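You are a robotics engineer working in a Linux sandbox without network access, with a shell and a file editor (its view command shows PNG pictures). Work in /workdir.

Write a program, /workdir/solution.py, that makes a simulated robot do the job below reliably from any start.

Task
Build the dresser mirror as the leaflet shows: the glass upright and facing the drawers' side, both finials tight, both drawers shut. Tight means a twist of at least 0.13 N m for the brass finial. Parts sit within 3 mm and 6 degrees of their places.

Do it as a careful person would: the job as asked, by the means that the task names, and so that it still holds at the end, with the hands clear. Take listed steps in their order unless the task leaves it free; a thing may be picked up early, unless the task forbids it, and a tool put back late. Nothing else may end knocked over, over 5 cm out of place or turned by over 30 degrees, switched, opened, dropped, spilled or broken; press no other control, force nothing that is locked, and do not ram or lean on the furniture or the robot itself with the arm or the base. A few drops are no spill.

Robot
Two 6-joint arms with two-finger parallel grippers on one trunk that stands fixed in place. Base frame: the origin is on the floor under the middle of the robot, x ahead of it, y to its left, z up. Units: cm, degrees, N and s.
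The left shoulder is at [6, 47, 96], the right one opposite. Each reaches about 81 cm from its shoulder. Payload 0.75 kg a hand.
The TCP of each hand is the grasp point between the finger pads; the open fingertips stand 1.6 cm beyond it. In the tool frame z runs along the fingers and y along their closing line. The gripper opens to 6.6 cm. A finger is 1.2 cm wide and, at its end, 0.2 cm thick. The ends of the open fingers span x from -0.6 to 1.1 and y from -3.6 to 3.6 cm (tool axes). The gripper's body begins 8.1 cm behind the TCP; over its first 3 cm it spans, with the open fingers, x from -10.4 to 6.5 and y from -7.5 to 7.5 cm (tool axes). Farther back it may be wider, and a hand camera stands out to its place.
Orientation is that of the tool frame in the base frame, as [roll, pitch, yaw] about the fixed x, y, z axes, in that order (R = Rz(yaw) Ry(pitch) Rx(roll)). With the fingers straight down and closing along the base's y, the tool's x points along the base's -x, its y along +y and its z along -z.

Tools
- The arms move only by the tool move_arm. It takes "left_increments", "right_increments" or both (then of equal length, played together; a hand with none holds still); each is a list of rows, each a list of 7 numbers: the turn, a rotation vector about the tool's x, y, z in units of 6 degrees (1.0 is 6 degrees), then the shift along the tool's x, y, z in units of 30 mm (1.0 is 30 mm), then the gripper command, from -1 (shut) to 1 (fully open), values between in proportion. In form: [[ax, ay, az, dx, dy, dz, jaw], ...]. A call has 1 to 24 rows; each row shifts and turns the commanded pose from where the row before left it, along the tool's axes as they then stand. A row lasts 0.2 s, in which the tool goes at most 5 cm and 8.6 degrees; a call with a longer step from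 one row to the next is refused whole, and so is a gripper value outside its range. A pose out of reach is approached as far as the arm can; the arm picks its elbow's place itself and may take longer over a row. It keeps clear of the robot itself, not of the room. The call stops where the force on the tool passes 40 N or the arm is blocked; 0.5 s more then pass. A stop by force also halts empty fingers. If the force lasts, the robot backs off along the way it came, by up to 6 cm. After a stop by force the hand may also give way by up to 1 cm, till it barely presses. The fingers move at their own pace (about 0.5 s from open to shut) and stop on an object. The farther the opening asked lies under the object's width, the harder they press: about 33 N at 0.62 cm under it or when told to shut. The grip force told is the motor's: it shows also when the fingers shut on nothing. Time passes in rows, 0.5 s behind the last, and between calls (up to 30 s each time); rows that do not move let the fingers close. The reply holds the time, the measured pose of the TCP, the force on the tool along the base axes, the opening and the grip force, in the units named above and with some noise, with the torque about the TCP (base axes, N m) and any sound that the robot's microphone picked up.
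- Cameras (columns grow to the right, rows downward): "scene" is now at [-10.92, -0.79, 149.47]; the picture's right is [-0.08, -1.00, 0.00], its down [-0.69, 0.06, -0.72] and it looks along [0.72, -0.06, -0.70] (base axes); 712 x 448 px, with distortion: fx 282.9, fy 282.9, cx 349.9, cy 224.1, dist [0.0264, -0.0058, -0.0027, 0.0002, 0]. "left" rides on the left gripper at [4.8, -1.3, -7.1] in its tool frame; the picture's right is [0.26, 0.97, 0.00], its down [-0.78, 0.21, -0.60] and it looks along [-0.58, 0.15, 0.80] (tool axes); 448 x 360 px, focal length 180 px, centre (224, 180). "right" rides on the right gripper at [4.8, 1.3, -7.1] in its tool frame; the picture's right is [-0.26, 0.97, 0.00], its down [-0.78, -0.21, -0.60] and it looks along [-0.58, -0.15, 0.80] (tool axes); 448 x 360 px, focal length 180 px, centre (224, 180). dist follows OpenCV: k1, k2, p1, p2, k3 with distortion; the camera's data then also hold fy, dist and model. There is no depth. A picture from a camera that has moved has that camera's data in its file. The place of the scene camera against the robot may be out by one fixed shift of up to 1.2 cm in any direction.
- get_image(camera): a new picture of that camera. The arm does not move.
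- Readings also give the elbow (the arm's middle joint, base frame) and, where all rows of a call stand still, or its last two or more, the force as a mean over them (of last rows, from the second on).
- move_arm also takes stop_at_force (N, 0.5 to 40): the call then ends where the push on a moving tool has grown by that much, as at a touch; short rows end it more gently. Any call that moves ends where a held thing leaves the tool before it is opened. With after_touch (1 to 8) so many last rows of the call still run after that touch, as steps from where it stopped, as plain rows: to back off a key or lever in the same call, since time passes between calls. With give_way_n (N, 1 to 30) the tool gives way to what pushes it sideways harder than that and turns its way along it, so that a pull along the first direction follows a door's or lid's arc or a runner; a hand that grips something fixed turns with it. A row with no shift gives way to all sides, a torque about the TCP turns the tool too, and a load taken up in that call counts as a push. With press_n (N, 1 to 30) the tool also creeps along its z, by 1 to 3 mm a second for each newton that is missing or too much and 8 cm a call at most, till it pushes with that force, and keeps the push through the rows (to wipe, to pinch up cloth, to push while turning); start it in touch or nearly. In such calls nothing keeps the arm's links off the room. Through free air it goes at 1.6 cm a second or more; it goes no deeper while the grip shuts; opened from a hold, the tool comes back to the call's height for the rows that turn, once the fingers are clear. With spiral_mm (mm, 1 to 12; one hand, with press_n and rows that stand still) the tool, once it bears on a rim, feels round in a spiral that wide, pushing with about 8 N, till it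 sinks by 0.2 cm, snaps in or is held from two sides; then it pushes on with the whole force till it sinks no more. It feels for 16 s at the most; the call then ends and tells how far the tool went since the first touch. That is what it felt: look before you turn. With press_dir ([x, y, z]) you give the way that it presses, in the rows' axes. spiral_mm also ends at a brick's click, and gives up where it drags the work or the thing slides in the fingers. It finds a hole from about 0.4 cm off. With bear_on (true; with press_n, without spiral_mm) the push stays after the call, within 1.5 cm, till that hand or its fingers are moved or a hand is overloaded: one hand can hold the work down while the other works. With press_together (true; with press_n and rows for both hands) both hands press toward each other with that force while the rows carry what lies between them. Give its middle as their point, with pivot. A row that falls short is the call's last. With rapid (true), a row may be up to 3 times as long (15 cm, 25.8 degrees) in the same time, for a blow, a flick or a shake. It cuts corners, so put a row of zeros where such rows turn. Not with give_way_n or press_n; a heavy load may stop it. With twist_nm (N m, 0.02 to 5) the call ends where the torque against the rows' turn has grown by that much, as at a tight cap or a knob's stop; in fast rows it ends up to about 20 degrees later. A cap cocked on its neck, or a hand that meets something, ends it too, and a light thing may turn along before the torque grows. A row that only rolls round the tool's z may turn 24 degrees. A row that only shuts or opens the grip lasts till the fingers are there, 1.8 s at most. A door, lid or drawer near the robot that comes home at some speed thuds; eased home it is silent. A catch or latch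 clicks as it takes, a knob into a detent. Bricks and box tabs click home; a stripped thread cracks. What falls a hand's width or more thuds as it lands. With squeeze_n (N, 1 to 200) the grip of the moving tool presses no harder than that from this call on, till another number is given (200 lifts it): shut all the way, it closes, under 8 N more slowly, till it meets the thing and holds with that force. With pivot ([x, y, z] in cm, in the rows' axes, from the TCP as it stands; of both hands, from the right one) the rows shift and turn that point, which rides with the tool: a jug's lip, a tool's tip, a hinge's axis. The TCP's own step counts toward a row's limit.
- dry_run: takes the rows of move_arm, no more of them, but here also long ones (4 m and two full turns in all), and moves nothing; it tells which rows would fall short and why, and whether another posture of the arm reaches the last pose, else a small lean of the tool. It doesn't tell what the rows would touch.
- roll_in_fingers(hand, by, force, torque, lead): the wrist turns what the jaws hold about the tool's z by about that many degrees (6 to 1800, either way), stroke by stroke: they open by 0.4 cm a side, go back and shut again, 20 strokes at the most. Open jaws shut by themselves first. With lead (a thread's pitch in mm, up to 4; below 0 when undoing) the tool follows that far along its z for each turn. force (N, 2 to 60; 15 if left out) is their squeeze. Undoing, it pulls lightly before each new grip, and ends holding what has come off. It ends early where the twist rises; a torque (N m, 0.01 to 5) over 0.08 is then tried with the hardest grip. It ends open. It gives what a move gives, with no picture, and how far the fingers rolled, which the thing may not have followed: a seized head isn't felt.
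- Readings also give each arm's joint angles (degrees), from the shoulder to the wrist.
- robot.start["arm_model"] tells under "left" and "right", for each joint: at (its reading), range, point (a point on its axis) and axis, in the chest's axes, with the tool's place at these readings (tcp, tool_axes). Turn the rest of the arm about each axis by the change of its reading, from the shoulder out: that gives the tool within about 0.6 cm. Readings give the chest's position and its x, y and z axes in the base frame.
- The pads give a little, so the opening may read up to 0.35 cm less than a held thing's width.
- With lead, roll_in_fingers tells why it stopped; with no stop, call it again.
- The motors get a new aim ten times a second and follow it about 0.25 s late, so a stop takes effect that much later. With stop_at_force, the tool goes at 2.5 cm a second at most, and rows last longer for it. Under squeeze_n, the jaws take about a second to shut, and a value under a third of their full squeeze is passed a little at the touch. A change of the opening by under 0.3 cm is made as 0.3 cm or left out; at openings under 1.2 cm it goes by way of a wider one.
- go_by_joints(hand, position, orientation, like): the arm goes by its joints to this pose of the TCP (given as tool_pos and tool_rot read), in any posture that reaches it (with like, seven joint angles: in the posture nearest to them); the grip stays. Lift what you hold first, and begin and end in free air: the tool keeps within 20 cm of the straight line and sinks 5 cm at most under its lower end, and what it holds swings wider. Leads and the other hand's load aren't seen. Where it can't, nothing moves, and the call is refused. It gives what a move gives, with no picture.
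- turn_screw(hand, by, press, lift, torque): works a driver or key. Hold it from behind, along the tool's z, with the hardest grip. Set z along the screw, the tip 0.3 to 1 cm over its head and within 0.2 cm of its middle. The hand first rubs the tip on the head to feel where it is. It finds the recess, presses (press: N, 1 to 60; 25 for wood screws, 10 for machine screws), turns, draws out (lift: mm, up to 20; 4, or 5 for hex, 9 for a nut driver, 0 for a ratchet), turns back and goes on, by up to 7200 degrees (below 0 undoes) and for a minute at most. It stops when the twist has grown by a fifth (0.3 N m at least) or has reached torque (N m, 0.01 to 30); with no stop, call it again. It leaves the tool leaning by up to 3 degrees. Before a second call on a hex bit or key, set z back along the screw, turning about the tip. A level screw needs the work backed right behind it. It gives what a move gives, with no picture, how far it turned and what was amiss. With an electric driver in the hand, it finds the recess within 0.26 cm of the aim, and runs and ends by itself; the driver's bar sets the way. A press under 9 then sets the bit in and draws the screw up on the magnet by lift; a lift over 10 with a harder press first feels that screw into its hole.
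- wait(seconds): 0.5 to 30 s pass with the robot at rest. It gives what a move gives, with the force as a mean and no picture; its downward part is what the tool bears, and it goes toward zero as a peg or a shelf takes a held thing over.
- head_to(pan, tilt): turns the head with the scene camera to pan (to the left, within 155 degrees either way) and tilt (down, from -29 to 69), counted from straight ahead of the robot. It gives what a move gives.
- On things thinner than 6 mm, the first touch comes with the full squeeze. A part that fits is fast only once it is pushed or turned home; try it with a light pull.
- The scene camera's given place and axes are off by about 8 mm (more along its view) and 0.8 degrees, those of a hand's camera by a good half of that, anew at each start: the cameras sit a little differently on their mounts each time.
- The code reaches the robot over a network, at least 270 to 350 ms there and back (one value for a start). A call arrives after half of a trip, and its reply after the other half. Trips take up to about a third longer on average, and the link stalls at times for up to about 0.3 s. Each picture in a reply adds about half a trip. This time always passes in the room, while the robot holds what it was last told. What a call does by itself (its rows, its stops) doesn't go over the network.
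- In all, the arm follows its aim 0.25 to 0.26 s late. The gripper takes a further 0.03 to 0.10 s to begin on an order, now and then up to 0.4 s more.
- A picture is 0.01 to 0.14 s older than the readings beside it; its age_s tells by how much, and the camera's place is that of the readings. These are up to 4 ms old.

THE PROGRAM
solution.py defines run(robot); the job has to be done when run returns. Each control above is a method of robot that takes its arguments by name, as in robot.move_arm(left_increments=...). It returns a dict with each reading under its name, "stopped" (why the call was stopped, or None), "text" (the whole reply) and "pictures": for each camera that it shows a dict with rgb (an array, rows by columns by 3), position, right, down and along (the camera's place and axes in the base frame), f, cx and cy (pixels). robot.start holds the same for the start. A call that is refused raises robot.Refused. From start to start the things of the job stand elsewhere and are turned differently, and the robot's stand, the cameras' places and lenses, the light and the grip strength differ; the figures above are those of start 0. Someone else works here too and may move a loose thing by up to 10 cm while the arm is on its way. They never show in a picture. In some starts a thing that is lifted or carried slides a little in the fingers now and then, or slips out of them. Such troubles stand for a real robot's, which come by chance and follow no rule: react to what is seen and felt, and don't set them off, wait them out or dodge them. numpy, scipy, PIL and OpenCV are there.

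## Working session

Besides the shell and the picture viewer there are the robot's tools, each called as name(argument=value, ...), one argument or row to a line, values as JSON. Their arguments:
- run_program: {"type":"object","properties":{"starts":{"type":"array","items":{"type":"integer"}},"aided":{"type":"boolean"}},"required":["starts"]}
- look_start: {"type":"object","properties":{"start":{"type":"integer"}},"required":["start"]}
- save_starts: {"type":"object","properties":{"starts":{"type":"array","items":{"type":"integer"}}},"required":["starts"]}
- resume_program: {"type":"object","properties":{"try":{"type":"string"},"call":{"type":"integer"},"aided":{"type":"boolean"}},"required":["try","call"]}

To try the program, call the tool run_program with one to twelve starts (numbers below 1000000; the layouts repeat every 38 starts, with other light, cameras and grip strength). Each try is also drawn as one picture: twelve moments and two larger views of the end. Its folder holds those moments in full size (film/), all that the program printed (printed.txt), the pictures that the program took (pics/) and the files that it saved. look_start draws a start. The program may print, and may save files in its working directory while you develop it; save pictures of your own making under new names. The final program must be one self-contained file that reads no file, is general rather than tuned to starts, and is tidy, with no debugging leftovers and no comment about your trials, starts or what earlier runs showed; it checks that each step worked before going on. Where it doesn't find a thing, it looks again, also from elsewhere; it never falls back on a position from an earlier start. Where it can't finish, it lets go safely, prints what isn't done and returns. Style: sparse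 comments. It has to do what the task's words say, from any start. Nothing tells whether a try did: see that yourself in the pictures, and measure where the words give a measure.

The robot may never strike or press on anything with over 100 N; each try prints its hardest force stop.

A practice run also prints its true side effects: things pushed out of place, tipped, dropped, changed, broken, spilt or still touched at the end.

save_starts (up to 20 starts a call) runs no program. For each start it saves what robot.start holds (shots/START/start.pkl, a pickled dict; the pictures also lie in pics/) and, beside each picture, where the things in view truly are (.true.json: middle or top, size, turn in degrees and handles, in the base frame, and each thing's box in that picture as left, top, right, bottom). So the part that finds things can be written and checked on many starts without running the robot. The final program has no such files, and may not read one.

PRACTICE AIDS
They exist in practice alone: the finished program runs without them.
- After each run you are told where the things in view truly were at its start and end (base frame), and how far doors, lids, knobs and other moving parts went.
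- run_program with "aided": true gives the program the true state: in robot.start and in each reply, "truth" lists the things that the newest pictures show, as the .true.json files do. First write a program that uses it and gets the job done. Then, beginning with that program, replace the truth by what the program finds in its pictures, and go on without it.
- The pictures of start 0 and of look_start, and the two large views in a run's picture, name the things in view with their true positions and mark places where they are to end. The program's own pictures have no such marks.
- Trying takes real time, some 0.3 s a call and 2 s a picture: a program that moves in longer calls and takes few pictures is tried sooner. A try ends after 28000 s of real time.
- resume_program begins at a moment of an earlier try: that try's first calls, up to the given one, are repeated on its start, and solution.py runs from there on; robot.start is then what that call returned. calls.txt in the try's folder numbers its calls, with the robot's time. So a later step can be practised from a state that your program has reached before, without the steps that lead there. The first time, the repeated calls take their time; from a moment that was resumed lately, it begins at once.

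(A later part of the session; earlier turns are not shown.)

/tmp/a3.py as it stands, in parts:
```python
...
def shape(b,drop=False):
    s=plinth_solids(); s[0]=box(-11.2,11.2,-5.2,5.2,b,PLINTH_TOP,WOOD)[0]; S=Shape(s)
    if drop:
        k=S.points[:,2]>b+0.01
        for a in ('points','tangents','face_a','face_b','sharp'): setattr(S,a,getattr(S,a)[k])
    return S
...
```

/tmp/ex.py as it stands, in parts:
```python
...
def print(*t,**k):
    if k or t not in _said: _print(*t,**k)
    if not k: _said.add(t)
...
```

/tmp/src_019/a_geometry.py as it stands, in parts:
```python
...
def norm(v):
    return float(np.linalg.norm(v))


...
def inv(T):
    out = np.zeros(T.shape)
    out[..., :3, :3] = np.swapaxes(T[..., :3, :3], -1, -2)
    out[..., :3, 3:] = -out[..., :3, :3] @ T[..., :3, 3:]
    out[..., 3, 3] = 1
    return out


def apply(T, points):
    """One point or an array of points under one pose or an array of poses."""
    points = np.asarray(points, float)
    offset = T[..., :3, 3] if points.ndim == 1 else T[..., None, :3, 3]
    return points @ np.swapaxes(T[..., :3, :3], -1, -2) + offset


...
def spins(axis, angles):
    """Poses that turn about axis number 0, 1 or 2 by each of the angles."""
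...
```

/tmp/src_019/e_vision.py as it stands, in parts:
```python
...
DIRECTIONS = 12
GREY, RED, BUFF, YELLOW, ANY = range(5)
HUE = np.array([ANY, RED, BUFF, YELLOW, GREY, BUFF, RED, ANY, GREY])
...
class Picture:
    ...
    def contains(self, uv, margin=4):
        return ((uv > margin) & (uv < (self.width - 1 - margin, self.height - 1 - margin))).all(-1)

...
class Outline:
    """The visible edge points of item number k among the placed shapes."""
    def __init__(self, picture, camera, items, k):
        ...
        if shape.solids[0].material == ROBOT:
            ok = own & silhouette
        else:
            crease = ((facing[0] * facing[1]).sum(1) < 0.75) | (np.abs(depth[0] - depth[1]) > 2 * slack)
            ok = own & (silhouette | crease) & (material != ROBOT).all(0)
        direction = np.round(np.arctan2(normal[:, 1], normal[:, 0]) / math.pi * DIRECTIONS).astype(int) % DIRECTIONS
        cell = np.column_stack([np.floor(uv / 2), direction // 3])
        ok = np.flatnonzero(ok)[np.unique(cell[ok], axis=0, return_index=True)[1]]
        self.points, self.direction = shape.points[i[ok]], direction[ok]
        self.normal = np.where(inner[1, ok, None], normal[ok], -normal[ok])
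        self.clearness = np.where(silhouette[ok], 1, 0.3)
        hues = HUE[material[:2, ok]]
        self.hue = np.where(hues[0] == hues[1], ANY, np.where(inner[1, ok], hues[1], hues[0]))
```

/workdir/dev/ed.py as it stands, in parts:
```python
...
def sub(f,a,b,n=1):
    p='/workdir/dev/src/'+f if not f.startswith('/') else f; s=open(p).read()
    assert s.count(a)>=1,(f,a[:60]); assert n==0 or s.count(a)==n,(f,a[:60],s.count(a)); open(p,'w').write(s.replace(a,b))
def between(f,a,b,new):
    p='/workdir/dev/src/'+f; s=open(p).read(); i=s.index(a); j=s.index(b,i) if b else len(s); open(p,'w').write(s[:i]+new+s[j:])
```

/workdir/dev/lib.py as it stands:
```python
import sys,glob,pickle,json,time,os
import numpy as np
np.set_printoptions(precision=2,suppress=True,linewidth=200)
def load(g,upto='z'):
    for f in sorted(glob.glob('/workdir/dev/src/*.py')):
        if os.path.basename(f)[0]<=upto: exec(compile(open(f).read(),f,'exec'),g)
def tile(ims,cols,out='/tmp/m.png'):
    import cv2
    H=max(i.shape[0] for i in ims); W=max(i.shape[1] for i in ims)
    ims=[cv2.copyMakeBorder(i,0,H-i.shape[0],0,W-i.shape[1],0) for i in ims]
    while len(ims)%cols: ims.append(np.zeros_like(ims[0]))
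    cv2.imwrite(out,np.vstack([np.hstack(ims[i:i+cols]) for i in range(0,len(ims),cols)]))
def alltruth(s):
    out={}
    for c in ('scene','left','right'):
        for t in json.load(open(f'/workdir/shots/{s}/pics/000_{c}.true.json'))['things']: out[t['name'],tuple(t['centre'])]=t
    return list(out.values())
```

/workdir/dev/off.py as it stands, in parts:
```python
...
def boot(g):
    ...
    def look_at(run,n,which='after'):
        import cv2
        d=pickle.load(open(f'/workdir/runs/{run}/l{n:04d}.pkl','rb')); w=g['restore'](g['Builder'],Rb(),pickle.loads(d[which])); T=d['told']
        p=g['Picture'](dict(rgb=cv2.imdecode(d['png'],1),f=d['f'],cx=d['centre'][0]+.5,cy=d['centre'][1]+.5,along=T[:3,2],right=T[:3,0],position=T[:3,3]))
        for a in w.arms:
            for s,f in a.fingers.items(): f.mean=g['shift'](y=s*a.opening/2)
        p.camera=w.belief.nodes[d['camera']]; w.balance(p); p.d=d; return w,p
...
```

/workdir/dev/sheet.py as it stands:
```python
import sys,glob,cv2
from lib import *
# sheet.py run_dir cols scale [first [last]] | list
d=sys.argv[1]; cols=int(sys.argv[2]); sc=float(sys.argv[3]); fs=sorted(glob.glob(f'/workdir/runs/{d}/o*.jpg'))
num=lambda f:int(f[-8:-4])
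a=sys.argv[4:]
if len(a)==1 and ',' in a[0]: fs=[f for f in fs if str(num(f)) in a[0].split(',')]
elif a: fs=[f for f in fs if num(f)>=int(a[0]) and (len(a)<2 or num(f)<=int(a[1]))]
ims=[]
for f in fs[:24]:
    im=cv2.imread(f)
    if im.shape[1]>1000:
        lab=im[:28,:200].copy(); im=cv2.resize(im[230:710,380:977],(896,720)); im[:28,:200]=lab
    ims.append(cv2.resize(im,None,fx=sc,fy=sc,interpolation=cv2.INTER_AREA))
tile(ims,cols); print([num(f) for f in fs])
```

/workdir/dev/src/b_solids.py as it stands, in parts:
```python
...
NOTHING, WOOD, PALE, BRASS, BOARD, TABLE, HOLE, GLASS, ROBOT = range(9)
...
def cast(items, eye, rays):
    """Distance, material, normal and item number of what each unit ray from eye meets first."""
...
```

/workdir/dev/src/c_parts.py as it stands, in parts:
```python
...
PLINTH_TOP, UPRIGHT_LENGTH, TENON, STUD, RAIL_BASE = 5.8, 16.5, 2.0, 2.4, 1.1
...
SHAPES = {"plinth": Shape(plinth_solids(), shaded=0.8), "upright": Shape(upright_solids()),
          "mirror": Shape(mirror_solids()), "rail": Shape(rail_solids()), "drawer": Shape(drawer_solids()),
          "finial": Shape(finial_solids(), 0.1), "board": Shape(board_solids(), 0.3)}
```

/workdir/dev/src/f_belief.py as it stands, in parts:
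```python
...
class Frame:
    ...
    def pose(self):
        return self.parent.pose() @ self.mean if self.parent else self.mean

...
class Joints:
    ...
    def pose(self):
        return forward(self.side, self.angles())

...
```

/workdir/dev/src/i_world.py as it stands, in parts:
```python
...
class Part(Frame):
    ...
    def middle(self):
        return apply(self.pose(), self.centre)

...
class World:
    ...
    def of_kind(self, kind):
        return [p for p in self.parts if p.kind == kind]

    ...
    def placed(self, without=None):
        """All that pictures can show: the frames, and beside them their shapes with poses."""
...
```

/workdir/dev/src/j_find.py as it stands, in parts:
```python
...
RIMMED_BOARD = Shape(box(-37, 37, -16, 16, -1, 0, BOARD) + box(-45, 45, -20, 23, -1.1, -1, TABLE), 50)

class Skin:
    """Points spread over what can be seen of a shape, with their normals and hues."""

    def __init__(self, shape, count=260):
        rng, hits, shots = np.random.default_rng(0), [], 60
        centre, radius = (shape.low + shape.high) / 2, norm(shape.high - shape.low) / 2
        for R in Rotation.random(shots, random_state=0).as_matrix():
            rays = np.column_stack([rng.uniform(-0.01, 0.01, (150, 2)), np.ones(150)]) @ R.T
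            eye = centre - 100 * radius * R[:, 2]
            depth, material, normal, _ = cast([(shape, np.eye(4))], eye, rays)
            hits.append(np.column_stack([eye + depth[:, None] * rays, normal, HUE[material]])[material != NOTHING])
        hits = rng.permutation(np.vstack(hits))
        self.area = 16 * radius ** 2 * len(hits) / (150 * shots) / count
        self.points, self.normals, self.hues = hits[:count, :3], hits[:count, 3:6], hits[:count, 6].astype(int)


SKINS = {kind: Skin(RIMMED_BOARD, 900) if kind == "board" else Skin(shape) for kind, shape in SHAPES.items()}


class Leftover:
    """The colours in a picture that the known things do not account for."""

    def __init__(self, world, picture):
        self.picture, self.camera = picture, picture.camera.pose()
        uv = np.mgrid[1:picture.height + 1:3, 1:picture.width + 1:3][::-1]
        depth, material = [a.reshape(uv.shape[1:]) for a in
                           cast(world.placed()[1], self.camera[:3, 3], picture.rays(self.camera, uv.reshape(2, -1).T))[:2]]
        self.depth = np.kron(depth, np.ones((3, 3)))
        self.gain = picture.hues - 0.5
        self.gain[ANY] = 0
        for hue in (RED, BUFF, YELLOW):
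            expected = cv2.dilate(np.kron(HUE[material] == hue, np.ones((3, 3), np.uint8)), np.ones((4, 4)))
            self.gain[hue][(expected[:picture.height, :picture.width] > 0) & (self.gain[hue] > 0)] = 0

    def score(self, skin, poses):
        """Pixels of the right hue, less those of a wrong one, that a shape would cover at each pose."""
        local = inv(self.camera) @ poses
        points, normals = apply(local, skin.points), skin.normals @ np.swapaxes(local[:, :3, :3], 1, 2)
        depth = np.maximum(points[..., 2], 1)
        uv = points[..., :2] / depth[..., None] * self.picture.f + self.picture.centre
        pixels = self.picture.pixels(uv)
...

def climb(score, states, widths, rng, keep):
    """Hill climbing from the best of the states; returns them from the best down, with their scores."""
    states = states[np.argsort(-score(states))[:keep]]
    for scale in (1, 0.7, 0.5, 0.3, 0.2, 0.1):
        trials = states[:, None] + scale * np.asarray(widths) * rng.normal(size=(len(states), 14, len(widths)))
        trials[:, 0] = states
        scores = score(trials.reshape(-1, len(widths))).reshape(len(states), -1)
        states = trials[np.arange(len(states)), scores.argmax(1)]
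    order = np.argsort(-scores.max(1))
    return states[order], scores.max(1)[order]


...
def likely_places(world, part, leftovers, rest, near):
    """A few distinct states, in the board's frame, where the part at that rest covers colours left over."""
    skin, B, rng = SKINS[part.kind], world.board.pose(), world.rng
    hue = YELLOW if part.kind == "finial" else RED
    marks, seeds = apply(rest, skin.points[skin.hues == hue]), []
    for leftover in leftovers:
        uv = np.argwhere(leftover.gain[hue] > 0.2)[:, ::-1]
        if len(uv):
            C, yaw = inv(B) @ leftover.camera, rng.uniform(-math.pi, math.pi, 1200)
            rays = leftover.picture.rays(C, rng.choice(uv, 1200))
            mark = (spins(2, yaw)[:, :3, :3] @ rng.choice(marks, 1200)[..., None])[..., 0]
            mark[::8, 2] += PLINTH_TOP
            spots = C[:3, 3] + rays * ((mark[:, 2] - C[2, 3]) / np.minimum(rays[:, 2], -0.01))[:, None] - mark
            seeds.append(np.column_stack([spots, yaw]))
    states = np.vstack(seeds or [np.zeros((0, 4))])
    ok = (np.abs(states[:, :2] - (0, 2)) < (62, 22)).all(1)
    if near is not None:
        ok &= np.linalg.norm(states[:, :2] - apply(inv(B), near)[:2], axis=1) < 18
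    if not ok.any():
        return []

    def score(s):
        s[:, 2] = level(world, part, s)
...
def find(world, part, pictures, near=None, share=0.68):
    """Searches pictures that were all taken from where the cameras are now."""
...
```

```bash
cd /workdir/dev; grep "TROUBLE\|find dra\|plan dra\|noplan" ../runs/030_start31/log.txt | cut -c1-170 | head -40;  cat src/f_belief.py | sed -n '/^Support\|^class Fit/,$p'
```

```text
[17] find drawer True [(249, 0.94), (143, 0.61), (39, 0.44)] [35.85  4.33 76.53]  dra err[-0.6  0.2 -0.2] t0 1.5s
[17] find drawer False [(0, 0.09), (0, 0.11), (0, 0.17)] [0.   3.25 1.74]  4.4s
[17] find drawer False [(0, 0.08), (0, 0.19), (0, 0.19)] [0.   3.25 1.74]  4.2s
[22] find drawer False [(0, 0.08), (0, 0.24), (0, 0.12)] [0.   3.25 1.74]  4.5s
[22] find drawer False [(13, 0.41), (0, 0.07), (0, 0.12)] [0.   3.25 1.74]  4.6s
[27] find drawer False [(0, 0.22), (0, 0.18), (0, 0.24)] [0.   3.25 1.74]  4.2s
[27] find drawer False [(0, 0.19), (0, 0.2), (0, 0.41)] [0.   3.25 1.74]  4.9s
[32] find drawer False [(0, 0.35), (0, 0.25), (0, 0.19)] [0.   3.25 1.74]  4.8s
[32] find drawer False [(0, 0.26), (0, 0.33), (0, 0.15)] [0.   3.25 1.74]  4.0s
[50] plan drawer left 0 cost 5.3 take 0.7 spot [39.37 63.69 73.88]
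[53] find drawer True [(71, 0.91), (64, 0.93), (60, 0.64)] [34.78 -1.71 76.3 ]  dra err[-0.5  0.1 -0.4] t0 2.8s
[53] TROUBLE the drawer is not where it was
[58] find drawer False [(0, 0.06), (0, 0.01), (0, 0.03)] [0.   3.25 1.74]  3.1s
[58] find drawer False [(0, 0.14), (0, 0.25), (0, 0.22)] [0.   3.25 1.74]  4.2s
[63] find drawer False [(0, 0.11), (0, 0.1), (0, 0.21)] [0.   3.25 1.74]  3.8s
[63] find drawer False [(0, 0.1), (0, 0.13), (0, 0.23)] [0.   3.25 1.74]  3.5s
[68] find drawer False [(0, 0.16), (0, 0.11), (0, 0.12)] [0.   3.25 1.74]  4.6s
[68] find drawer False [(0, 0.17), (0, 0.14), (0, 0.17)] [0.   3.25 1.74]  4.2s
[73] find drawer False [(0, 0.1), (0, 0.18), (0, 0.01)] [0.   3.25 1.74]  3.1s
[73] find drawer False [(0, 0.13), (0, 0.13), (0, 0.15)] [0.   3.25 1.74]  3.8s
[73] plan drawer right 65 cost 110.5 take 5.7 spot [ 51.32 -33.99  77.27]
[190] find drawer False [(0, 0.1), (0, 0.32), (0, 0.27)] [0.   3.25 1.74]  3.2s
[190] find drawer False [(0, 0.12), (0, 0.37), (0, 0.31)] [0.   3.25 1.74]  3.3s
[195] find drawer False [(0, 0.13), (0, 0.24), (0, 0.15)] [0.   3.25 1.74]  2.7s
[195] find drawer False [(0, 0.18), (0, 0.2), (-66, 0.19)] [0.   3.25 1.74]  2.1s
[200] find drawer False [(0, 0.18), (0, 0.19), (0, 0.1)] [0.   3.25 1.74]  4.3s
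[200] find drawer False [(0, 0.2), (0, 0.12), (0, 0.19)] [0.   3.25 1.74]  3.9s
[205] find drawer False [(0, 0.31), (0, 0.15), (0, 0.33)] [0.   3.25 1.74]  3.5s
[205] find drawer False [(0, 0.32), (0, 0.0), (0, 0.32)] [0.   3.25 1.74]  3.9s
[243] find drawer False [(0, 0.0), (0, 0.0), (0, 0.25)] [0.   3.25 1.74]  3.1s
[243] find drawer False [(0, 0.14), (0, 0.19), (0, 0.22)] [0.   3.25 1.74]  3.6s
[248] find drawer False [(0, 0.09), (0, 0.26), (0, 0.26)] [0.   3.25 1.74]  3.9s
[248] find drawer False [(0, 0.14), (0, 0.09), (0, 0.07)] [0.   3.25 1.74]  3.9s
[253] find drawer False [(0, 0.18), (0, 0.22), (0, 0.22)] [0.   3.25 1.74]  5.0s
[253] find drawer False [(0, 0.41), (0, 0.3), (0, 0.26)] [0.   3.25 1.74]  5.2s
[258] find drawer False [(0, 0.0), (0, 0.0), (0, 0.15)] [0.   3.25 1.74]  5.3s
[258] find drawer False [(0, 0.0), (0, 0.17), (0, 0.09)] [0.   3.25 1.74]  5.2s
[300] find drawer False [(0, 0.2), (0, 0.32), (0, 0.14)] [0.   3.25 1.74]  5.5s
[300] find drawer False [(0, 0.25), (0, 0.29), (0, 0.2)] [0.   3.25 1.74]  5.5s
[305] find drawer False [(0, 0.28), (0, 0.21), (0, 0.3)] [0.   3.25 1.74]  4.8s
Support = collections.namedtuple("Support", "share amount merit")


class Fit:
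    """Moves the belief to where the outlines of some frames lie on the edges of one picture."""

    def __init__(self, picture, camera, placed, frames):
        self.picture, self.camera, self.placed, self.belief = picture, camera, placed, camera.belief
        self.saved, self.frames, self.support = self.belief.save(), frames, {}
        self.step = np.zeros(len(self.belief.P))
        self.trace()
        if self.outlines and self.search():
            self.trace()
        for spread in (2.0, 1.3, 0.9):
            self.refine(spread)
        self.trace()
        for spread in (0.9, 0.7, 0.7):
            information = self.refine(spread)
        P = self.belief.P @ np.linalg.inv(np.eye(len(self.step)) + information @ self.belief.P)
        self.belief.P = (P + P.T) / 2

    def undo(self):
        self.belief.restore(self.saved)

    def trace(self):
        frames, items = self.placed()
        C = self.camera.pose()
        found = {f: Outline(self.picture, C, items, frames.index(f)) for f in self.frames}
        self.outlines = {f: o for f, o in found.items() if len(o.points) >= 8}

    def linearise(self, f):
        C, points = self.camera.pose(), apply(f.pose(), self.outlines[f].points)
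        return (points, self.picture.project(C, points), self.picture.pixel_jacobian(C, points),
                f.jacobian() - self.camera.jacobian())

    def search(self):
        """Random search along the directions in which the doubt moves the outlines by a pixel or more."""
        rng = self.belief.rng
        values, vectors = np.linalg.eigh(self.belief.P)
        root = vectors * np.sqrt(np.maximum(values, 0))
        shares = np.sqrt([len(o.points) for o in self.outlines.values()])
        columns = []
        for (f, o), share in zip(self.outlines.items(), shares / shares.sum()):
            _, uv, G, D = self.linearise(f)
            i = rng.permutation(len(uv))[:int(300 * share) + 1]
            columns.append((uv[i], G[i] @ D @ root, o.direction[i], o.normal[i], o.hue[i]))
        uv, A, *kind = [np.concatenate(c) for c in zip(*columns)]
        squares, axes = np.linalg.eigh(np.tensordot(A, A, ((0, 1), (0, 1))) / len(uv))
        if squares[-1] < 1.2 ** 2:
            return False
        axes = axes.T[-8:][squares[-8:] > 0.4 ** 2]
        A = A @ axes.T

        def score(z):
            return self.picture.evidence(uv + np.tensordot(z, A, (1, 2)), *kind).mean(1) - 0.004 * (z ** 2).sum(1)

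        z = 1.2 * rng.normal(size=(4000, len(axes)))
        for width in (0.4, 0.25, 0.15, 0.08, 0.04):
            z = z[np.argsort(-score(z))[:40]]
            z = np.vstack([z, np.repeat(z, 30, 0) + width * rng.normal(size=(1200, len(axes)))])
        self.step = root @ axes.T @ z[score(z).argmax()]
        self.belief.restore(self.saved, self.step)
        return True

    def refine(self, spread):
        n, C = len(self.step), self.camera.pose()
        information, pull, self.support = np.zeros((n, n)), np.zeros(n), {}
        for f, o in self.outlines.items():
            points, uv, G, D = self.linearise(f)
            J = np.column_stack([np.einsum("ni,nij->nj", o.normal, G), o.clearness == 1])
            offset, weight = self.picture.nearest_edge(uv, o.normal, o.hue, spread)
            self.support[f] = Support(np.average(weight > 0.1, weights=o.clearness), o.clearness.sum(),
                                      (self.picture.evidence(uv, o.direction, o.normal, o.hue) - 0.3).sum())
            JW = J.T * weight / (1 + (1.5 * offset / spread) ** 2) / spread ** 2
            # The edges of one part share their errors, in pose and in thickness, so many points add little.
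            middle = points.mean(0)
            pixel = norm(middle - C[:3, 3]) / self.picture.f
            shared, D = 0.3 * np.eye(7), np.vstack([D, np.zeros(n)])
            shared[:6, :6] = adjoint(pose(C[:3, :3], middle)) * spread6(pixel * np.array([0.2, 0.2, 0.7]), 0.15)
            damping = np.linalg.inv(np.eye(7) + JW @ J @ shared @ shared.T)
            information += D.T @ damping @ JW @ J @ D
            pull += D.T @ damping @ JW @ (offset + J @ D @ self.step)
        P = self.belief.P
        self.step = P @ np.linalg.solve(np.eye(n) + information @ P, pull)
        self.belief.restore(self.saved, self.step)
        return information
```

```bash
cd /workdir/dev; grep "TROUBLE\|find dra.*True\|plan dra\|noplan" ../runs/030_start31/log.txt | cut -c1-170 | tail -n +5 | head -30; python3 sheet.py 030_start31 3 0.55 15,16,17,21,22,26,27,31,32
```

```text
[73] plan drawer right 65 cost 110.5 take 5.7 spot [ 51.32 -33.99  77.27]
[585] TROUBLE the drawer is not in sight
[595] find drawer True [(28, 0.87), (4, 0.55), (1, 0.58)] [42.62 -1.68 86.04]  dra err[-23.7 -17.6   9.7] t5 5.0s
[595] noplan drawer [ 53.87 -32.84  75.61] take 5.7 give 0.3
[595] TROUBLE no grasp brings the drawer to its place
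[609] find drawer True [(123, 0.88), (118, 0.87), (0, 0.14)] [ 53.92 -32.86  75.8 ]  dra err[-0.5  0.   0. ] t0 6.3s
[632] TROUBLE the drawer is not in sight
[656] plan drawer right 59 cost 11.3 take 6.2 spot [ 42.11 -41.74  74.05]
[674] plan drawer right 0 cost 1.0 take 0.7 direct
[737] TROUBLE the drawer is not in sight
[761] TROUBLE the drawer is not in sight
[795] TROUBLE the drawer is not in sight
[819] TROUBLE the drawer is not in sight
[843] TROUBLE the drawer is not in sight
[877] TROUBLE the drawer is not in sight
[901] TROUBLE the drawer is not in sight
[925] TROUBLE the drawer is not in sight
[959] TROUBLE the drawer is not in sight
[15, 16, 17, 21, 22, 26, 27, 31, 32]
```

View /tmp/m.png

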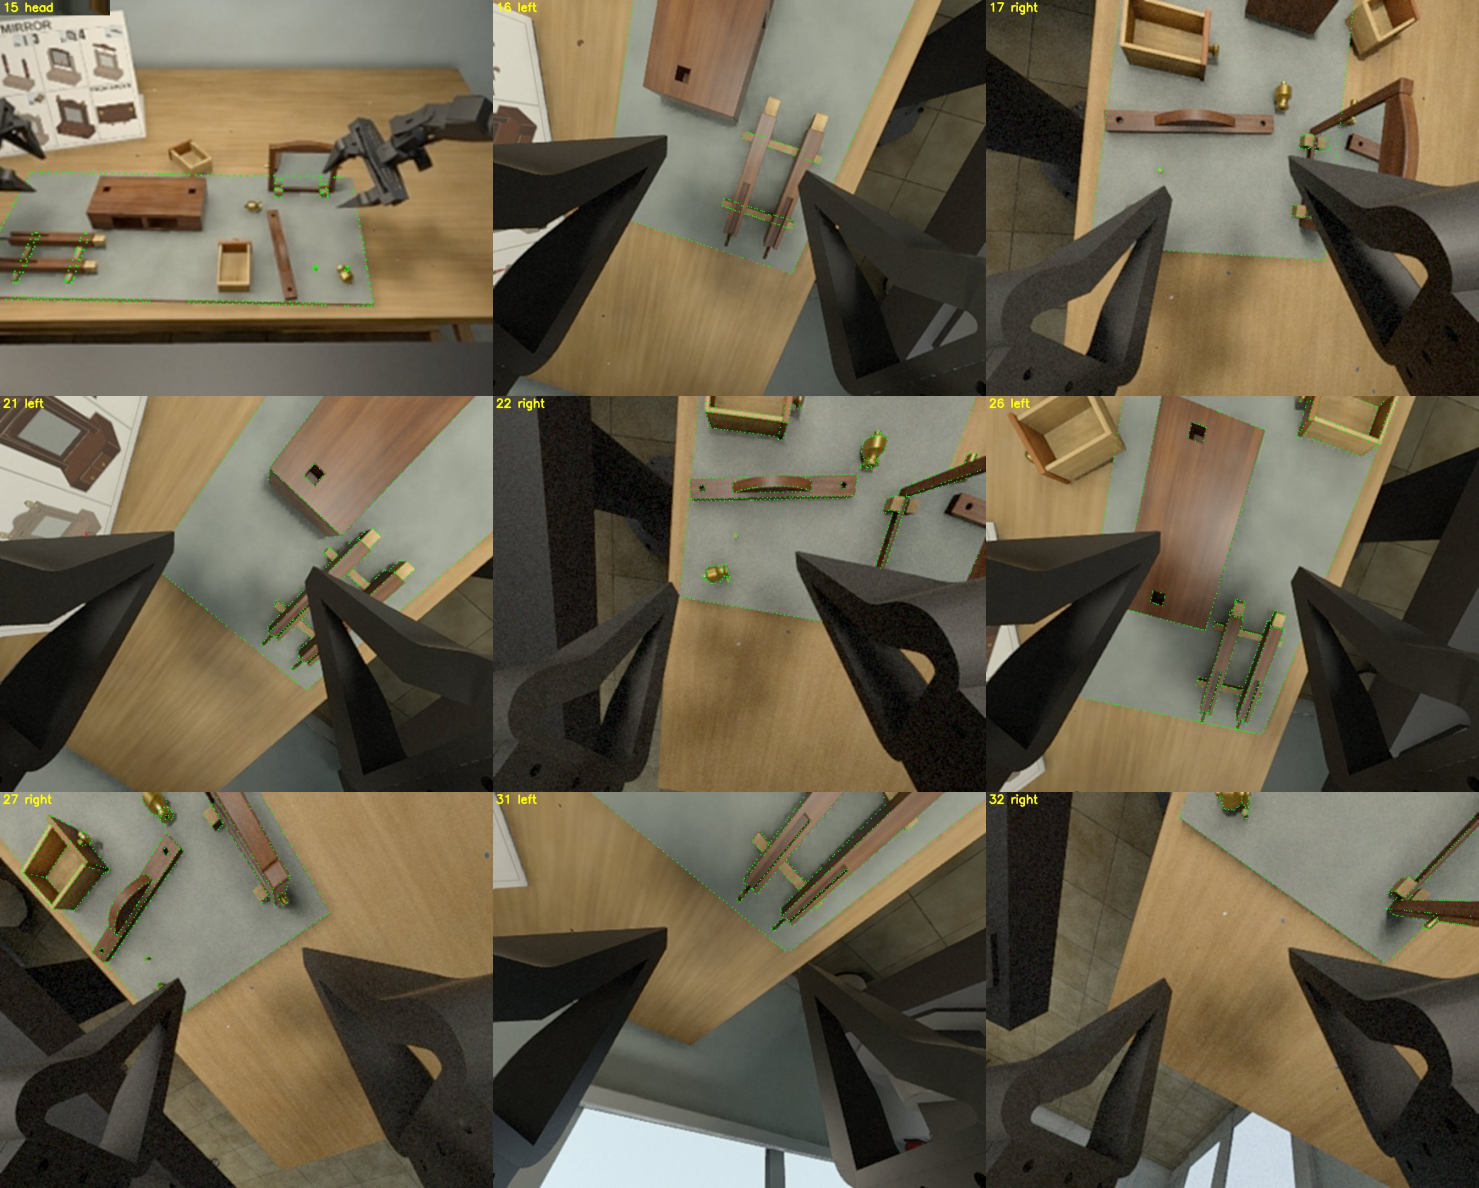

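```bash
cd /workdir/dev; cat off.py lib.py | head -70; cat src/b_solids.py
```

```text
from lib import *
def boot(g):
    load(g); exec(open('/workdir/dev/hooks.py').read().replace("LOG=open('log.txt','w')","LOG=sys.stdout"),g)
    class Rb: start=None
    g['world_at']=lambda run,n: g['restore'](g['Builder'],Rb(),pickle.load(open(f'/workdir/runs/{run}/ck{n:04d}.pkl','rb')))
    def look_at(run,n,which='after'):
        import cv2
        d=pickle.load(open(f'/workdir/runs/{run}/l{n:04d}.pkl','rb')); w=g['restore'](g['Builder'],Rb(),pickle.loads(d[which])); T=d['told']
        p=g['Picture'](dict(rgb=cv2.imdecode(d['png'],1),f=d['f'],cx=d['centre'][0]+.5,cy=d['centre'][1]+.5,along=T[:3,2],right=T[:3,0],position=T[:3,3]))
        for a in w.arms:
            for s,f in a.fingers.items(): f.mean=g['shift'](y=s*a.opening/2)
        p.camera=w.belief.nodes[d['camera']]; w.balance(p); p.d=d; return w,p
    g['look_at']=look_at
import sys,glob,pickle,json,time,os
import numpy as np
np.set_printoptions(precision=2,suppress=True,linewidth=200)
def load(g,upto='z'):
    for f in sorted(glob.glob('/workdir/dev/src/*.py')):
        if os.path.basename(f)[0]<=upto: exec(compile(open(f).read(),f,'exec'),g)
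def tile(ims,cols,out='/tmp/m.png'):
    import cv2
    H=max(i.shape[0] for i in ims); W=max(i.shape[1] for i in ims)
    ims=[cv2.copyMakeBorder(i,0,H-i.shape[0],0,W-i.shape[1],0) for i in ims]
    while len(ims)%cols: ims.append(np.zeros_like(ims[0]))
    cv2.imwrite(out,np.vstack([np.hstack(ims[i:i+cols]) for i in range(0,len(ims),cols)]))
def alltruth(s):
    out={}
    for c in ('scene','left','right'):
        for t in json.load(open(f'/workdir/shots/{s}/pics/000_{c}.true.json'))['things']: out[t['name'],tuple(t['centre'])]=t
    return list(out.values())


# ---------------------------------------------------------------- solid models

NOTHING, WOOD, PALE, BRASS, BOARD, TABLE, HOLE, GLASS, ROBOT = range(9)


class Solid:
    """Convex body between two matching rings of corners."""

    def __init__(self, a, b, material):
        a, b = np.asarray(a, float), np.asarray(b, float)
        n = len(a)
        self.material = material
        self.corners = np.vstack([a, b])
        self.centre = self.corners.mean(0)
        self.radius = np.linalg.norm(self.corners - self.centre, axis=1).max()
        a2, b2 = np.roll(a, -1, 0), np.roll(b, -1, 0)
        normals = np.vstack([np.cross(a2 - b, b2 - a), np.cross(a, a2).sum(0), np.cross(b, b2).sum(0)])
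        normals /= np.linalg.norm(normals, axis=1, keepdims=True)
        anchors = np.vstack([(a + a2 + b + b2) / 4, a[:1], b[:1]])
        self.normals = normals * np.sign(((anchors - self.centre) * normals).sum(1))[:, None]
        self.offsets = (self.normals * anchors).sum(1)
        self.edges = [e for i in range(n) for e in
                      ((a[i], b[i], i, (i - 1) % n), (a[i], a2[i], i, n), (b[i], b2[i], i, n + 1))]


def box(x0, x1, y0, y1, z0, z1, material, taper=0.0):
    def ring(z, d):
        return [(x0 + d, y0 + d, z), (x1 - d, y0 + d, z), (x1 - d, y1 - d, z), (x0 + d, y1 - d, z)]
    return [Solid(ring(z0, 0), ring(z1, taper), material)]


def lathe(profile, material, at=np.eye(4), sides=16):
    t = np.arange(sides) * 2 * math.pi / sides
    rings = [apply(at, np.column_stack([r * np.cos(t), r * np.sin(t), np.full(sides, z)])) for z, r in profile]
    return [Solid(a, b, material) for a, b in zip(rings, rings[1:])]


def arch(half, thick, base, side, top, material):
    """Board standing in the xz plane whose top is a circular arc."""
    rise = top - side
    r = (half * half + rise * rise) / (2 * rise)
    outline = [(x, top - r + math.sqrt(r * r - x * x)) for x in np.linspace(-half, half, 11)]
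    outline += [(half, base), (-half, base)]
    return [Solid(*[[(x, y, z) for x, z in outline] for y in (-thick / 2, thick / 2)], material)]


class Shape:
    """Solids with points strung along their edges, except those at or under a height where shadow hides them."""

    def __init__(self, solids, spacing=0.2, shaded=-np.inf):
        self.solids = solids
        self.corners = np.vstack([s.corners for s in solids])
        self.low, self.high = self.corners.min(0), self.corners.max(0)
        rows = []
        for s in solids:
            for p, q, f, g in s.edges:
                n = max(1, round(norm(q - p) / spacing + 0.013))
                t = (np.arange(n)[:, None] + 0.5) / n
                rest = np.concatenate([unit(q - p), s.normals[f], s.normals[g]])
                rows.append(np.hstack([p + t * (q - p), np.tile(rest, (n, 1))]))
        rows = np.vstack(rows)
        self.points, self.tangents, self.face_a, self.face_b = np.split(rows[rows[:, 2] > shaded + 0.01], 4, axis=1)
        self.sharp = (self.face_a * self.face_b).sum(1) < 0.8

    def outline(self, eye):
        """Indices of the points on creases or on the silhouette, as seen from eye."""
        a = ((eye - self.points) * self.face_a).sum(1) > 0
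        b = ((eye - self.points) * self.face_b).sum(1) > 0
        return np.flatnonzero((a != b) | (a & self.sharp))

    def depth_inside(self, points):
        """How far each point lies inside the shape; negative outside."""
        return np.max([(s.offsets - points @ s.normals.T).min(1) for s in self.solids], axis=0)


def cast(items, eye, rays):
    """Distance, material, normal and item number of what each unit ray from eye meets first."""
    n = len(rays)
    depth, material, normal, owner = np.full(n, 1e4), np.zeros(n, int), np.zeros((n, 3)), np.full(n, -1)
    for k, (shape, T) in enumerate(items):
        o, d = apply(inv(T), eye), rays @ T[:3, :3]
        for s in shape.solids:
            c = s.centre - o
            reach = c @ c - s.radius ** 2
            i = np.flatnonzero(d @ c > math.sqrt(reach)) if reach > 0 else np.arange(n)
            if not len(i):
                continue
            slope = d[i] @ s.normals.T
            slope[slope == 0] = 1e-12
            t = (s.offsets - s.normals @ o) / slope
            entering = np.where(slope < 0, t, -1e9)
            face = entering.argmax(1)
            near = entering[np.arange(len(i)), face]
            hit = (near > 0) & (near < np.where(slope > 0, t, 1e9).min(1)) & (near < depth[i])
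            i = i[hit]
            depth[i], material[i], owner[i] = near[hit], s.material, k
            normal[i] = s.normals[face[hit]] @ T[:3, :3].T
    return depth, material, normal, owner
```

```bash
cd /workdir/dev; cat ed.py; sed -n '/^def apply/,/^def [b-z]/p' src/a_geometry.py; grep -n "^def " src/a_geometry.py src/h_space.py; cat > /tmp/v1.py <<'E'
import sys; sys.path.insert(0,'/workdir/dev')
from off import *
boot(globals())
ims=[]
for run,n in (('030_start31',15),('030_start31',26),('030_start25',350),('030_start25',27)):
    w,p=look_at(run,n)
    for f in w.of_kind('finial'):
        if f.middle()[0]>65: f.known=False
    L=Leftover(w,p)
    e=p.edge_maps.max(0)
    hue=np.stack([p.hues[BUFF],p.hues[YELLOW],p.hues[RED]],-1)
    row=[p.rgb[...,::-1],(hue*255).astype('u1'),np.repeat((e*255).astype('u1')[...,None],3,2)]
    if n==15: row=[r[60:420,130:578] for r in row]
    ims+=[np.ascontiguousarray(r) for r in row]
tile(ims,3)
E
OMP_NUM_THREADS=1 python3 /tmp/v1.py
```

```text
import re
def sub(f,a,b,n=1):
    p='/workdir/dev/src/'+f if not f.startswith('/') else f; s=open(p).read()
    assert s.count(a)>=1,(f,a[:60]); assert n==0 or s.count(a)==n,(f,a[:60],s.count(a)); open(p,'w').write(s.replace(a,b))
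def between(f,a,b,new):
    p='/workdir/dev/src/'+f; s=open(p).read(); i=s.index(a); j=s.index(b,i) if b else len(s); open(p,'w').write(s[:i]+new+s[j:])
def apply(T, points):
    """One point or an array of points under one pose or an array of poses."""
    points = np.asarray(points, float)
    offset = T[..., :3, 3] if points.ndim == 1 else T[..., None, :3, 3]
    return points @ np.swapaxes(T[..., :3, :3], -1, -2) + offset


def frame(z, x):
src/a_geometry.py:23:def norm(v):
src/a_geometry.py:27:def unit(v):
src/a_geometry.py:31:def rot(v):
src/a_geometry.py:35:def rotvec(R):
src/a_geometry.py:39:def pose(R=None, p=(0, 0, 0)):
src/a_geometry.py:47:def shift(x=0.0, y=0.0, z=0.0):
src/a_geometry.py:51:def turn(axis, angle):
src/a_geometry.py:55:def inv(T):
src/a_geometry.py:63:def apply(T, points):
src/a_geometry.py:70:def frame(z, x):
src/a_geometry.py:77:def nudged(T, d):
src/a_geometry.py:82:def gap(A, B):
src/a_geometry.py:87:def blend(A, B, t):
src/a_geometry.py:91:def angle_between(a, b):
src/a_geometry.py:95:def heading(v):
src/a_geometry.py:99:def wrap(a):
src/a_geometry.py:103:def skew(v):
src/a_geometry.py:107:def adjoint(T):
src/a_geometry.py:113:def spins(axis, angles):
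src/a_geometry.py:124:def shifts(points):
src/h_space.py:11:def boxes(spans, margin=0.0):
src/h_space.py:17:def boxes_of(shape, margin=0.0):
src/h_space.py:22:def moved(T, group, margin=0.0):
src/h_space.py:26:def joined(groups):
src/h_space.py:35:def hand_boxes(T, opening):
src/h_space.py:40:def arm_boxes(side, q, opening):
src/h_space.py:45:def separation(M, a, b):
src/h_space.py:58:def clearance(moving, fixed, cap=TRANSIT_GAP + 0.5):
src/h_space.py:71:def strain(q):
src/h_space.py:78:def travel(a, b):
src/h_space.py:82:def route(arm, goal, fixed, room=TRANSIT_GAP):
src/h_space.py:118:def viewpoint(arm, points, distance, fixed, slope=65, unlike=()):
```

View /tmp/m.png

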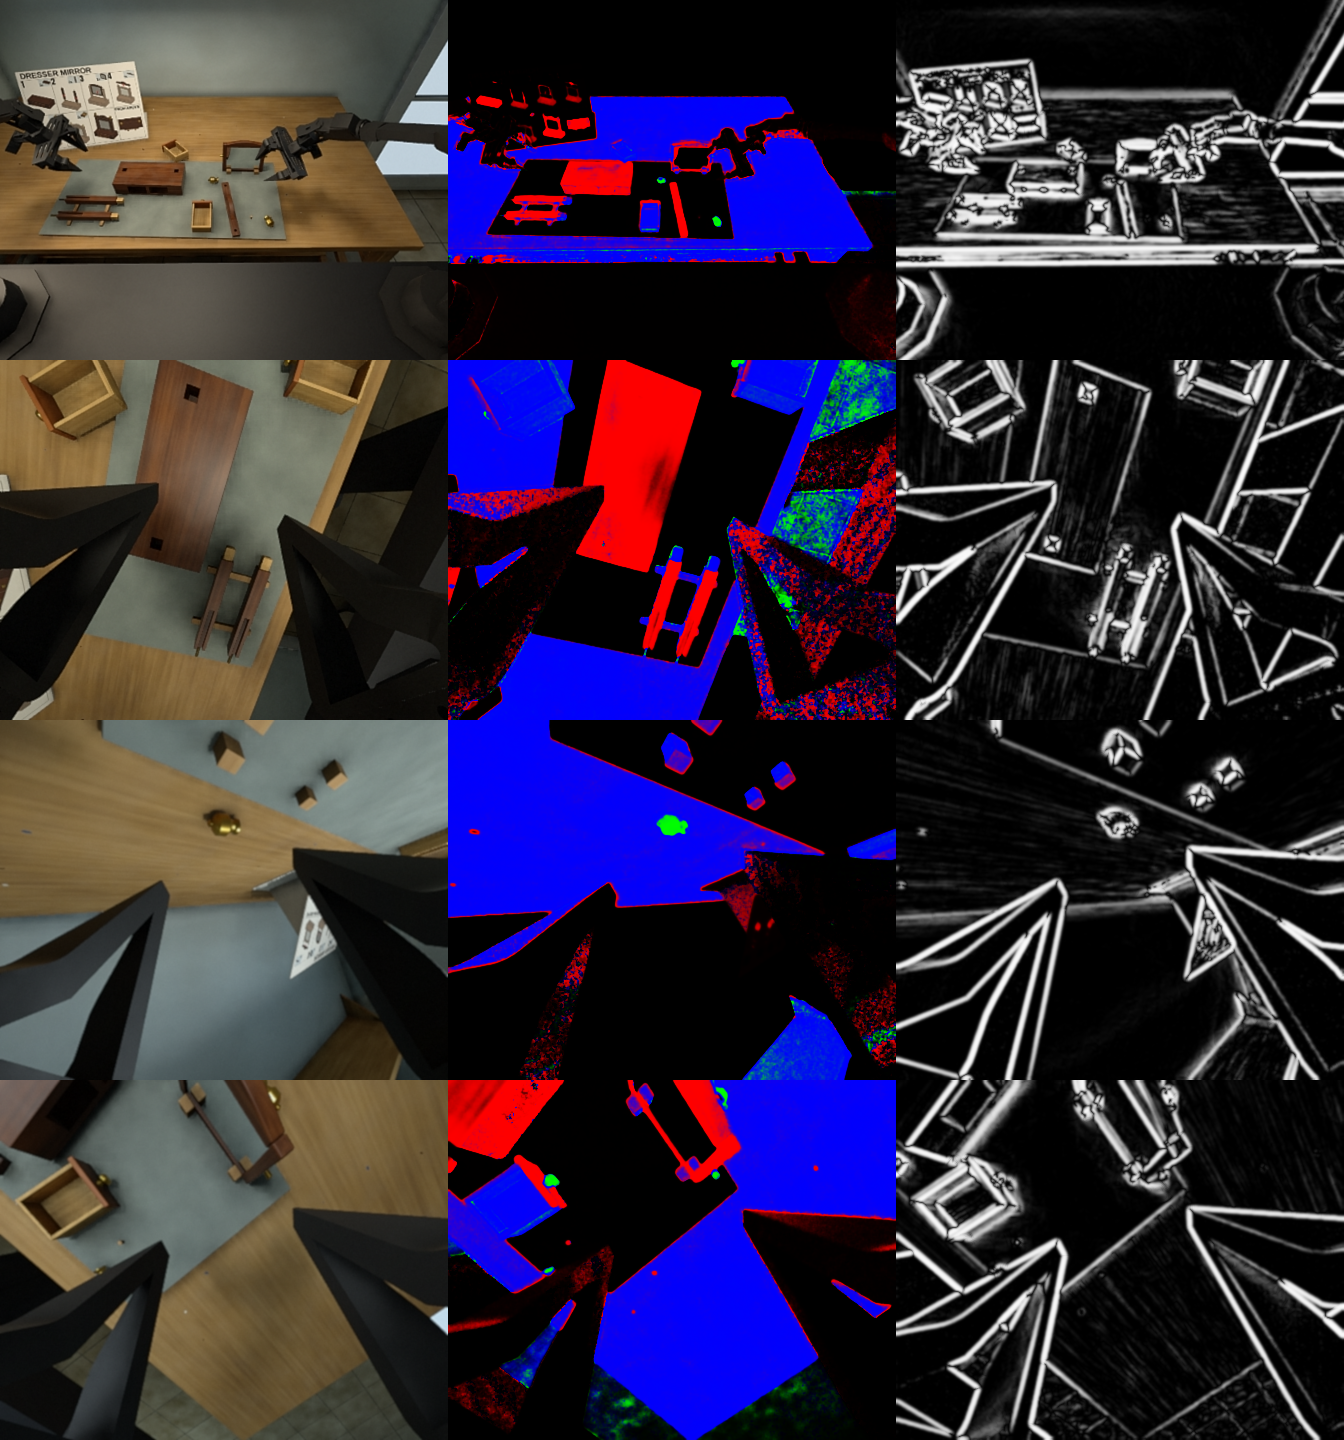

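```bash
cd /workdir/dev; cp -r src /tmp/src_030; python3 - <<'E'
from ed import *
sub('e_vision.py',"self.points, self.direction = shape.points[i[ok]], direction[ok]","self.points, self.tangents, self.direction = shape.points[i[ok]], shape.tangents[i[ok]], direction[ok]")
between('j_find.py','class Skin:','def climb','''class Skin:
    """Points spread over what can be seen of a shape, with their normals and hues, and its edges from many sides."""

    def __init__(self, shape, count=260):
        rng, hits, edges, shots = np.random.default_rng(0), [], [], 60
        self.centre, radius = (shape.low + shape.high) / 2, norm(shape.high - shape.low) / 2
        blank = Picture(dict(rgb=np.zeros((128, 128, 3)), f=240, cx=64, cy=64, along=Z, right=X, position=0 * Z))
        turns = Rotation.random(shots, random_state=0).as_matrix()
        for R in turns:
            rays = np.column_stack([rng.uniform(-0.01, 0.01, (150, 2)), np.ones(150)]) @ R.T
            eye = self.centre - 100 * radius * R[:, 2]
            depth, material, normal, _ = cast([(shape, np.eye(4))], eye, rays)
            hits.append(np.column_stack([eye + depth[:, None] * rays, normal, HUE[material]])[material != NOTHING])
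            outline = Outline(blank, pose(R, self.centre - 4 * radius * R[:, 2]), [(shape, np.eye(4))], 0)
            i = np.linspace(0, len(outline.points) - 1, 70).astype(int)
            length = np.sqrt(outline.clearness[i]) * len(outline.points) * radius / 40 / len(i)
            edges.append(np.column_stack([outline.points[i], outline.tangents[i], length]))
        hits = rng.permutation(np.vstack(hits))
        self.area = 16 * radius ** 2 * len(hits) / (150 * shots) / count
        self.points, self.normals, self.hues = hits[:count, :3], hits[:count, 3:6], hits[:count, 6].astype(int)
        self.sides, self.edges = -turns[:, :, 2], np.array(edges)


SKINS = {kind: Skin(RIMMED_BOARD, 900) if kind == "board" else Skin(shape) for kind, shape in SHAPES.items()}


class Leftover:
    """The colours and edges in a picture that the known things do not account for."""

    def __init__(self, world, picture):
        self.picture, self.camera = picture, picture.camera.pose()
        uv = np.mgrid[1:picture.height + 1:3, 1:picture.width + 1:3][::-1]
        depth, material = [a.reshape(uv.shape[1:]) for a in
                           cast(world.placed()[1], self.camera[:3, 3], picture.rays(self.camera, uv.reshape(2, -1).T))[:2]]
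        self.depth = np.kron(depth, np.ones((3, 3)))

        def spread(mask, width):
            return cv2.dilate(np.kron(mask, np.ones((3, 3), np.uint8)), np.ones((width, width)))[:picture.height, :picture.width] > 0

        self.gain = picture.hues - 0.5
        self.gain[ANY] = 0
        for hue in (RED, BUFF, YELLOW):
            self.gain[hue][spread(HUE[material] == hue, 4) & (self.gain[hue] > 0)] = 0
        self.bare_table = ~spread(material != TABLE, 9)
        bare = self.bare_table | ~spread(material != BOARD, 9)
        self.edges = (np.array([cv2.dilate(m, np.ones((2, 2))) for m in picture.edge_maps]) - 0.4) * bare

    def score(self, skin, poses):
        """Pixels of the right hue or on an edge, less those that are not, which a shape would cover at each pose."""
        local, f = inv(self.camera) @ poses, self.picture.f

        def sight(points):
            depth = np.maximum(points[..., 2], 1)
            uv = points[..., :2] / depth[..., None] * f + self.picture.centre
            pixels = self.picture.pixels(uv)
            seen = self.picture.contains(uv, 0) & (depth > 1) & (np.linalg.norm(points, axis=2) < self.depth[pixels] + 1)
            return pixels, seen * f / depth

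        points, normals = apply(local, skin.points), skin.normals @ np.swapaxes(local[:, :3, :3], 1, 2)
        pixels, scale = sight(points)
        size = np.maximum(-np.einsum("nki,nki->nk", points, normals), 0) * scale ** 3 / f
        colour = 2 * skin.area * (size * self.gain[(skin.hues, *pixels)]).sum(1)
        edges = skin.edges[((inv(local)[:, :3, 3] - skin.centre) @ skin.sides.T).argmax(1)]
        points = apply(local, edges[..., :3])
        across = np.cross(points, edges[..., 3:6] @ np.swapaxes(local[:, :3, :3], 1, 2))
        direction = np.round(np.arctan2(across[..., 1], across[..., 0]) / math.pi * DIRECTIONS).astype(int) % DIRECTIONS
        pixels, scale = sight(points)
        return colour + EDGE_WEIGHT * (edges[..., 6] * scale * self.edges[(direction, *pixels)]).sum(1)


EDGE_WEIGHT = 3


''')
between('j_find.py','''    marks, seeds = apply(rest''','    states = np.vstack(seeds','''    seeds = []
    for leftover in leftovers:
        clues = [(leftover.gain[hue] > 0.2, skin.points[skin.hues == hue], 1200)]
        if part.kind == "drawer":
            # Its pale wood has the table's colour.
            clues.append((leftover.bare_table & (leftover.edges.max(0) > 0.35), skin.edges[..., :3].reshape(-1, 3), 2400))
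        for mask, marks, count in clues:
            if mask.any():
                C, yaw = inv(B) @ leftover.camera, rng.uniform(-math.pi, math.pi, count)
                rays = leftover.picture.rays(C, rng.choice(np.argwhere(mask)[:, ::-1], count))
                mark = (spins(2, yaw)[:, :3, :3] @ apply(rest, rng.choice(marks, count))[..., None])[..., 0]
                mark[::8, 2] += PLINTH_TOP
                spots = C[:3, 3] + rays * ((mark[:, 2] - C[2, 3]) / np.minimum(rays[:, 2], -0.01))[:, None] - mark
                seeds.append(np.column_stack([spots, yaw]))
''')
E
cat > /tmp/v2.py <<'E'
import sys; sys.path.insert(0,'/workdir/dev')
from off import *
t=time.time(); boot(globals()); print('boot',time.time()-t)
def pics(run,ns):
    w,p=look_at(run,ns[-1]); out=[]
    for n in ns:
        _,q=look_at(run,n); q.camera=w.belief.nodes[q.d['camera']]; out.append(q)
    DEV['truth']=p.d['truth']+out[0].d['truth']
    return w,out
if __name__=='__main__':
  for ns in ((15,16,17),(20,21,22),(25,26,27),(30,31,32),(26,)):
    w,ps=pics('030_start31',ns)
    if ns[0]==15:
        for p in w.parts[:6]: find(w,p,ps)
    d=[p for p in w.of_kind('drawer') if not p.known][0]
    find(w,d,ps)
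  for n in (350,355,399):
    w,ps=pics('030_start25',(n,)); f=max(w.of_kind('finial'),key=lambda p:p.middle()[0]); find(w,f,ps,f.middle()); print(f.pose()[:3,2])
E
OMP_NUM_THREADS=1 python3 /tmp/v2.py
```

```text
boot 1.5079171657562256
[17] find plinth True [(200, 0.84), (135, 0.72), (78, 0.45)] [49.73 22.09 78.1 ]  pli err[-0.5  0.1  0.3] t0 1.8s
[17] find mirror True [(227, 0.91)] [55.89 -9.75 81.88]  mir err[-0.6  0.  -0.1] t0 0.3s
[17] find upright True [(197, 0.92), (134, 0.93)] [35.48 40.41 76.7 ]  upr err[-0.5  0.2 -0.1] t90 0.3s
[17] find upright True [(134, 0.94), (0, 0.91)] [41.52 40.23 76.7 ]  upr err[-0.5  0.2 -0.1] t90 0.3s
[17] find rail True [(280, 0.97), (109, 0.57), (73, 0.52)] [39.21 -4.57 76.58]  rai err[-0.6  0.2 -0.1] t0 1.2s
[17] find drawer True [(245, 0.92), (183, 0.68), (167, 0.7)] [35.84  4.38 76.53]  dra err[-0.6  0.3 -0.2] t0 11.8s
[17] find drawer False [(0, 0.2), (0, 0.22), (0, 0.14)] [0.   3.25 1.74]  9.5s
[22] find drawer False [(24, 0.27), (9, 0.33), (0, 0.18)] [0.   3.25 1.74]  9.0s
[27] find drawer False [(0, 0.0), (0, 0.03), (0, 0.19)] [0.   3.25 1.74]  8.1s
[32] find drawer True [(19, 0.85), (0, 0.7)] [66.02 15.87 75.58]  dra err[-0.3 -0.  -0.7] t5 1.1s
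[26] find drawer True [(141, 0.93), (17, 0.4), (5, 0.44)] [65.65 15.95 76.27]  dra err[-0.7  0.  -0. ] t5 2.3s
[350] find finial True [(8, 0.72), (5, 0.6), (4, 0.62)] [ 68.12 -10.03  75.26]  fin err[-0.4  0.4  0.1] t90 1.2s
[-0.06 -0.99  0.11]
[355] find finial False [(4, 0.66), (4, 0.56), (3, 0.61)] [ 67.64 -10.87  75.49]  1.2s
[-0.04  0.06  1.  ]
[399] find finial False [(8, 0.67), (7, 0.7), (2, 0.62)] [67.19 -9.93 75.94]  1.2s
[0. 0. 1.]
```

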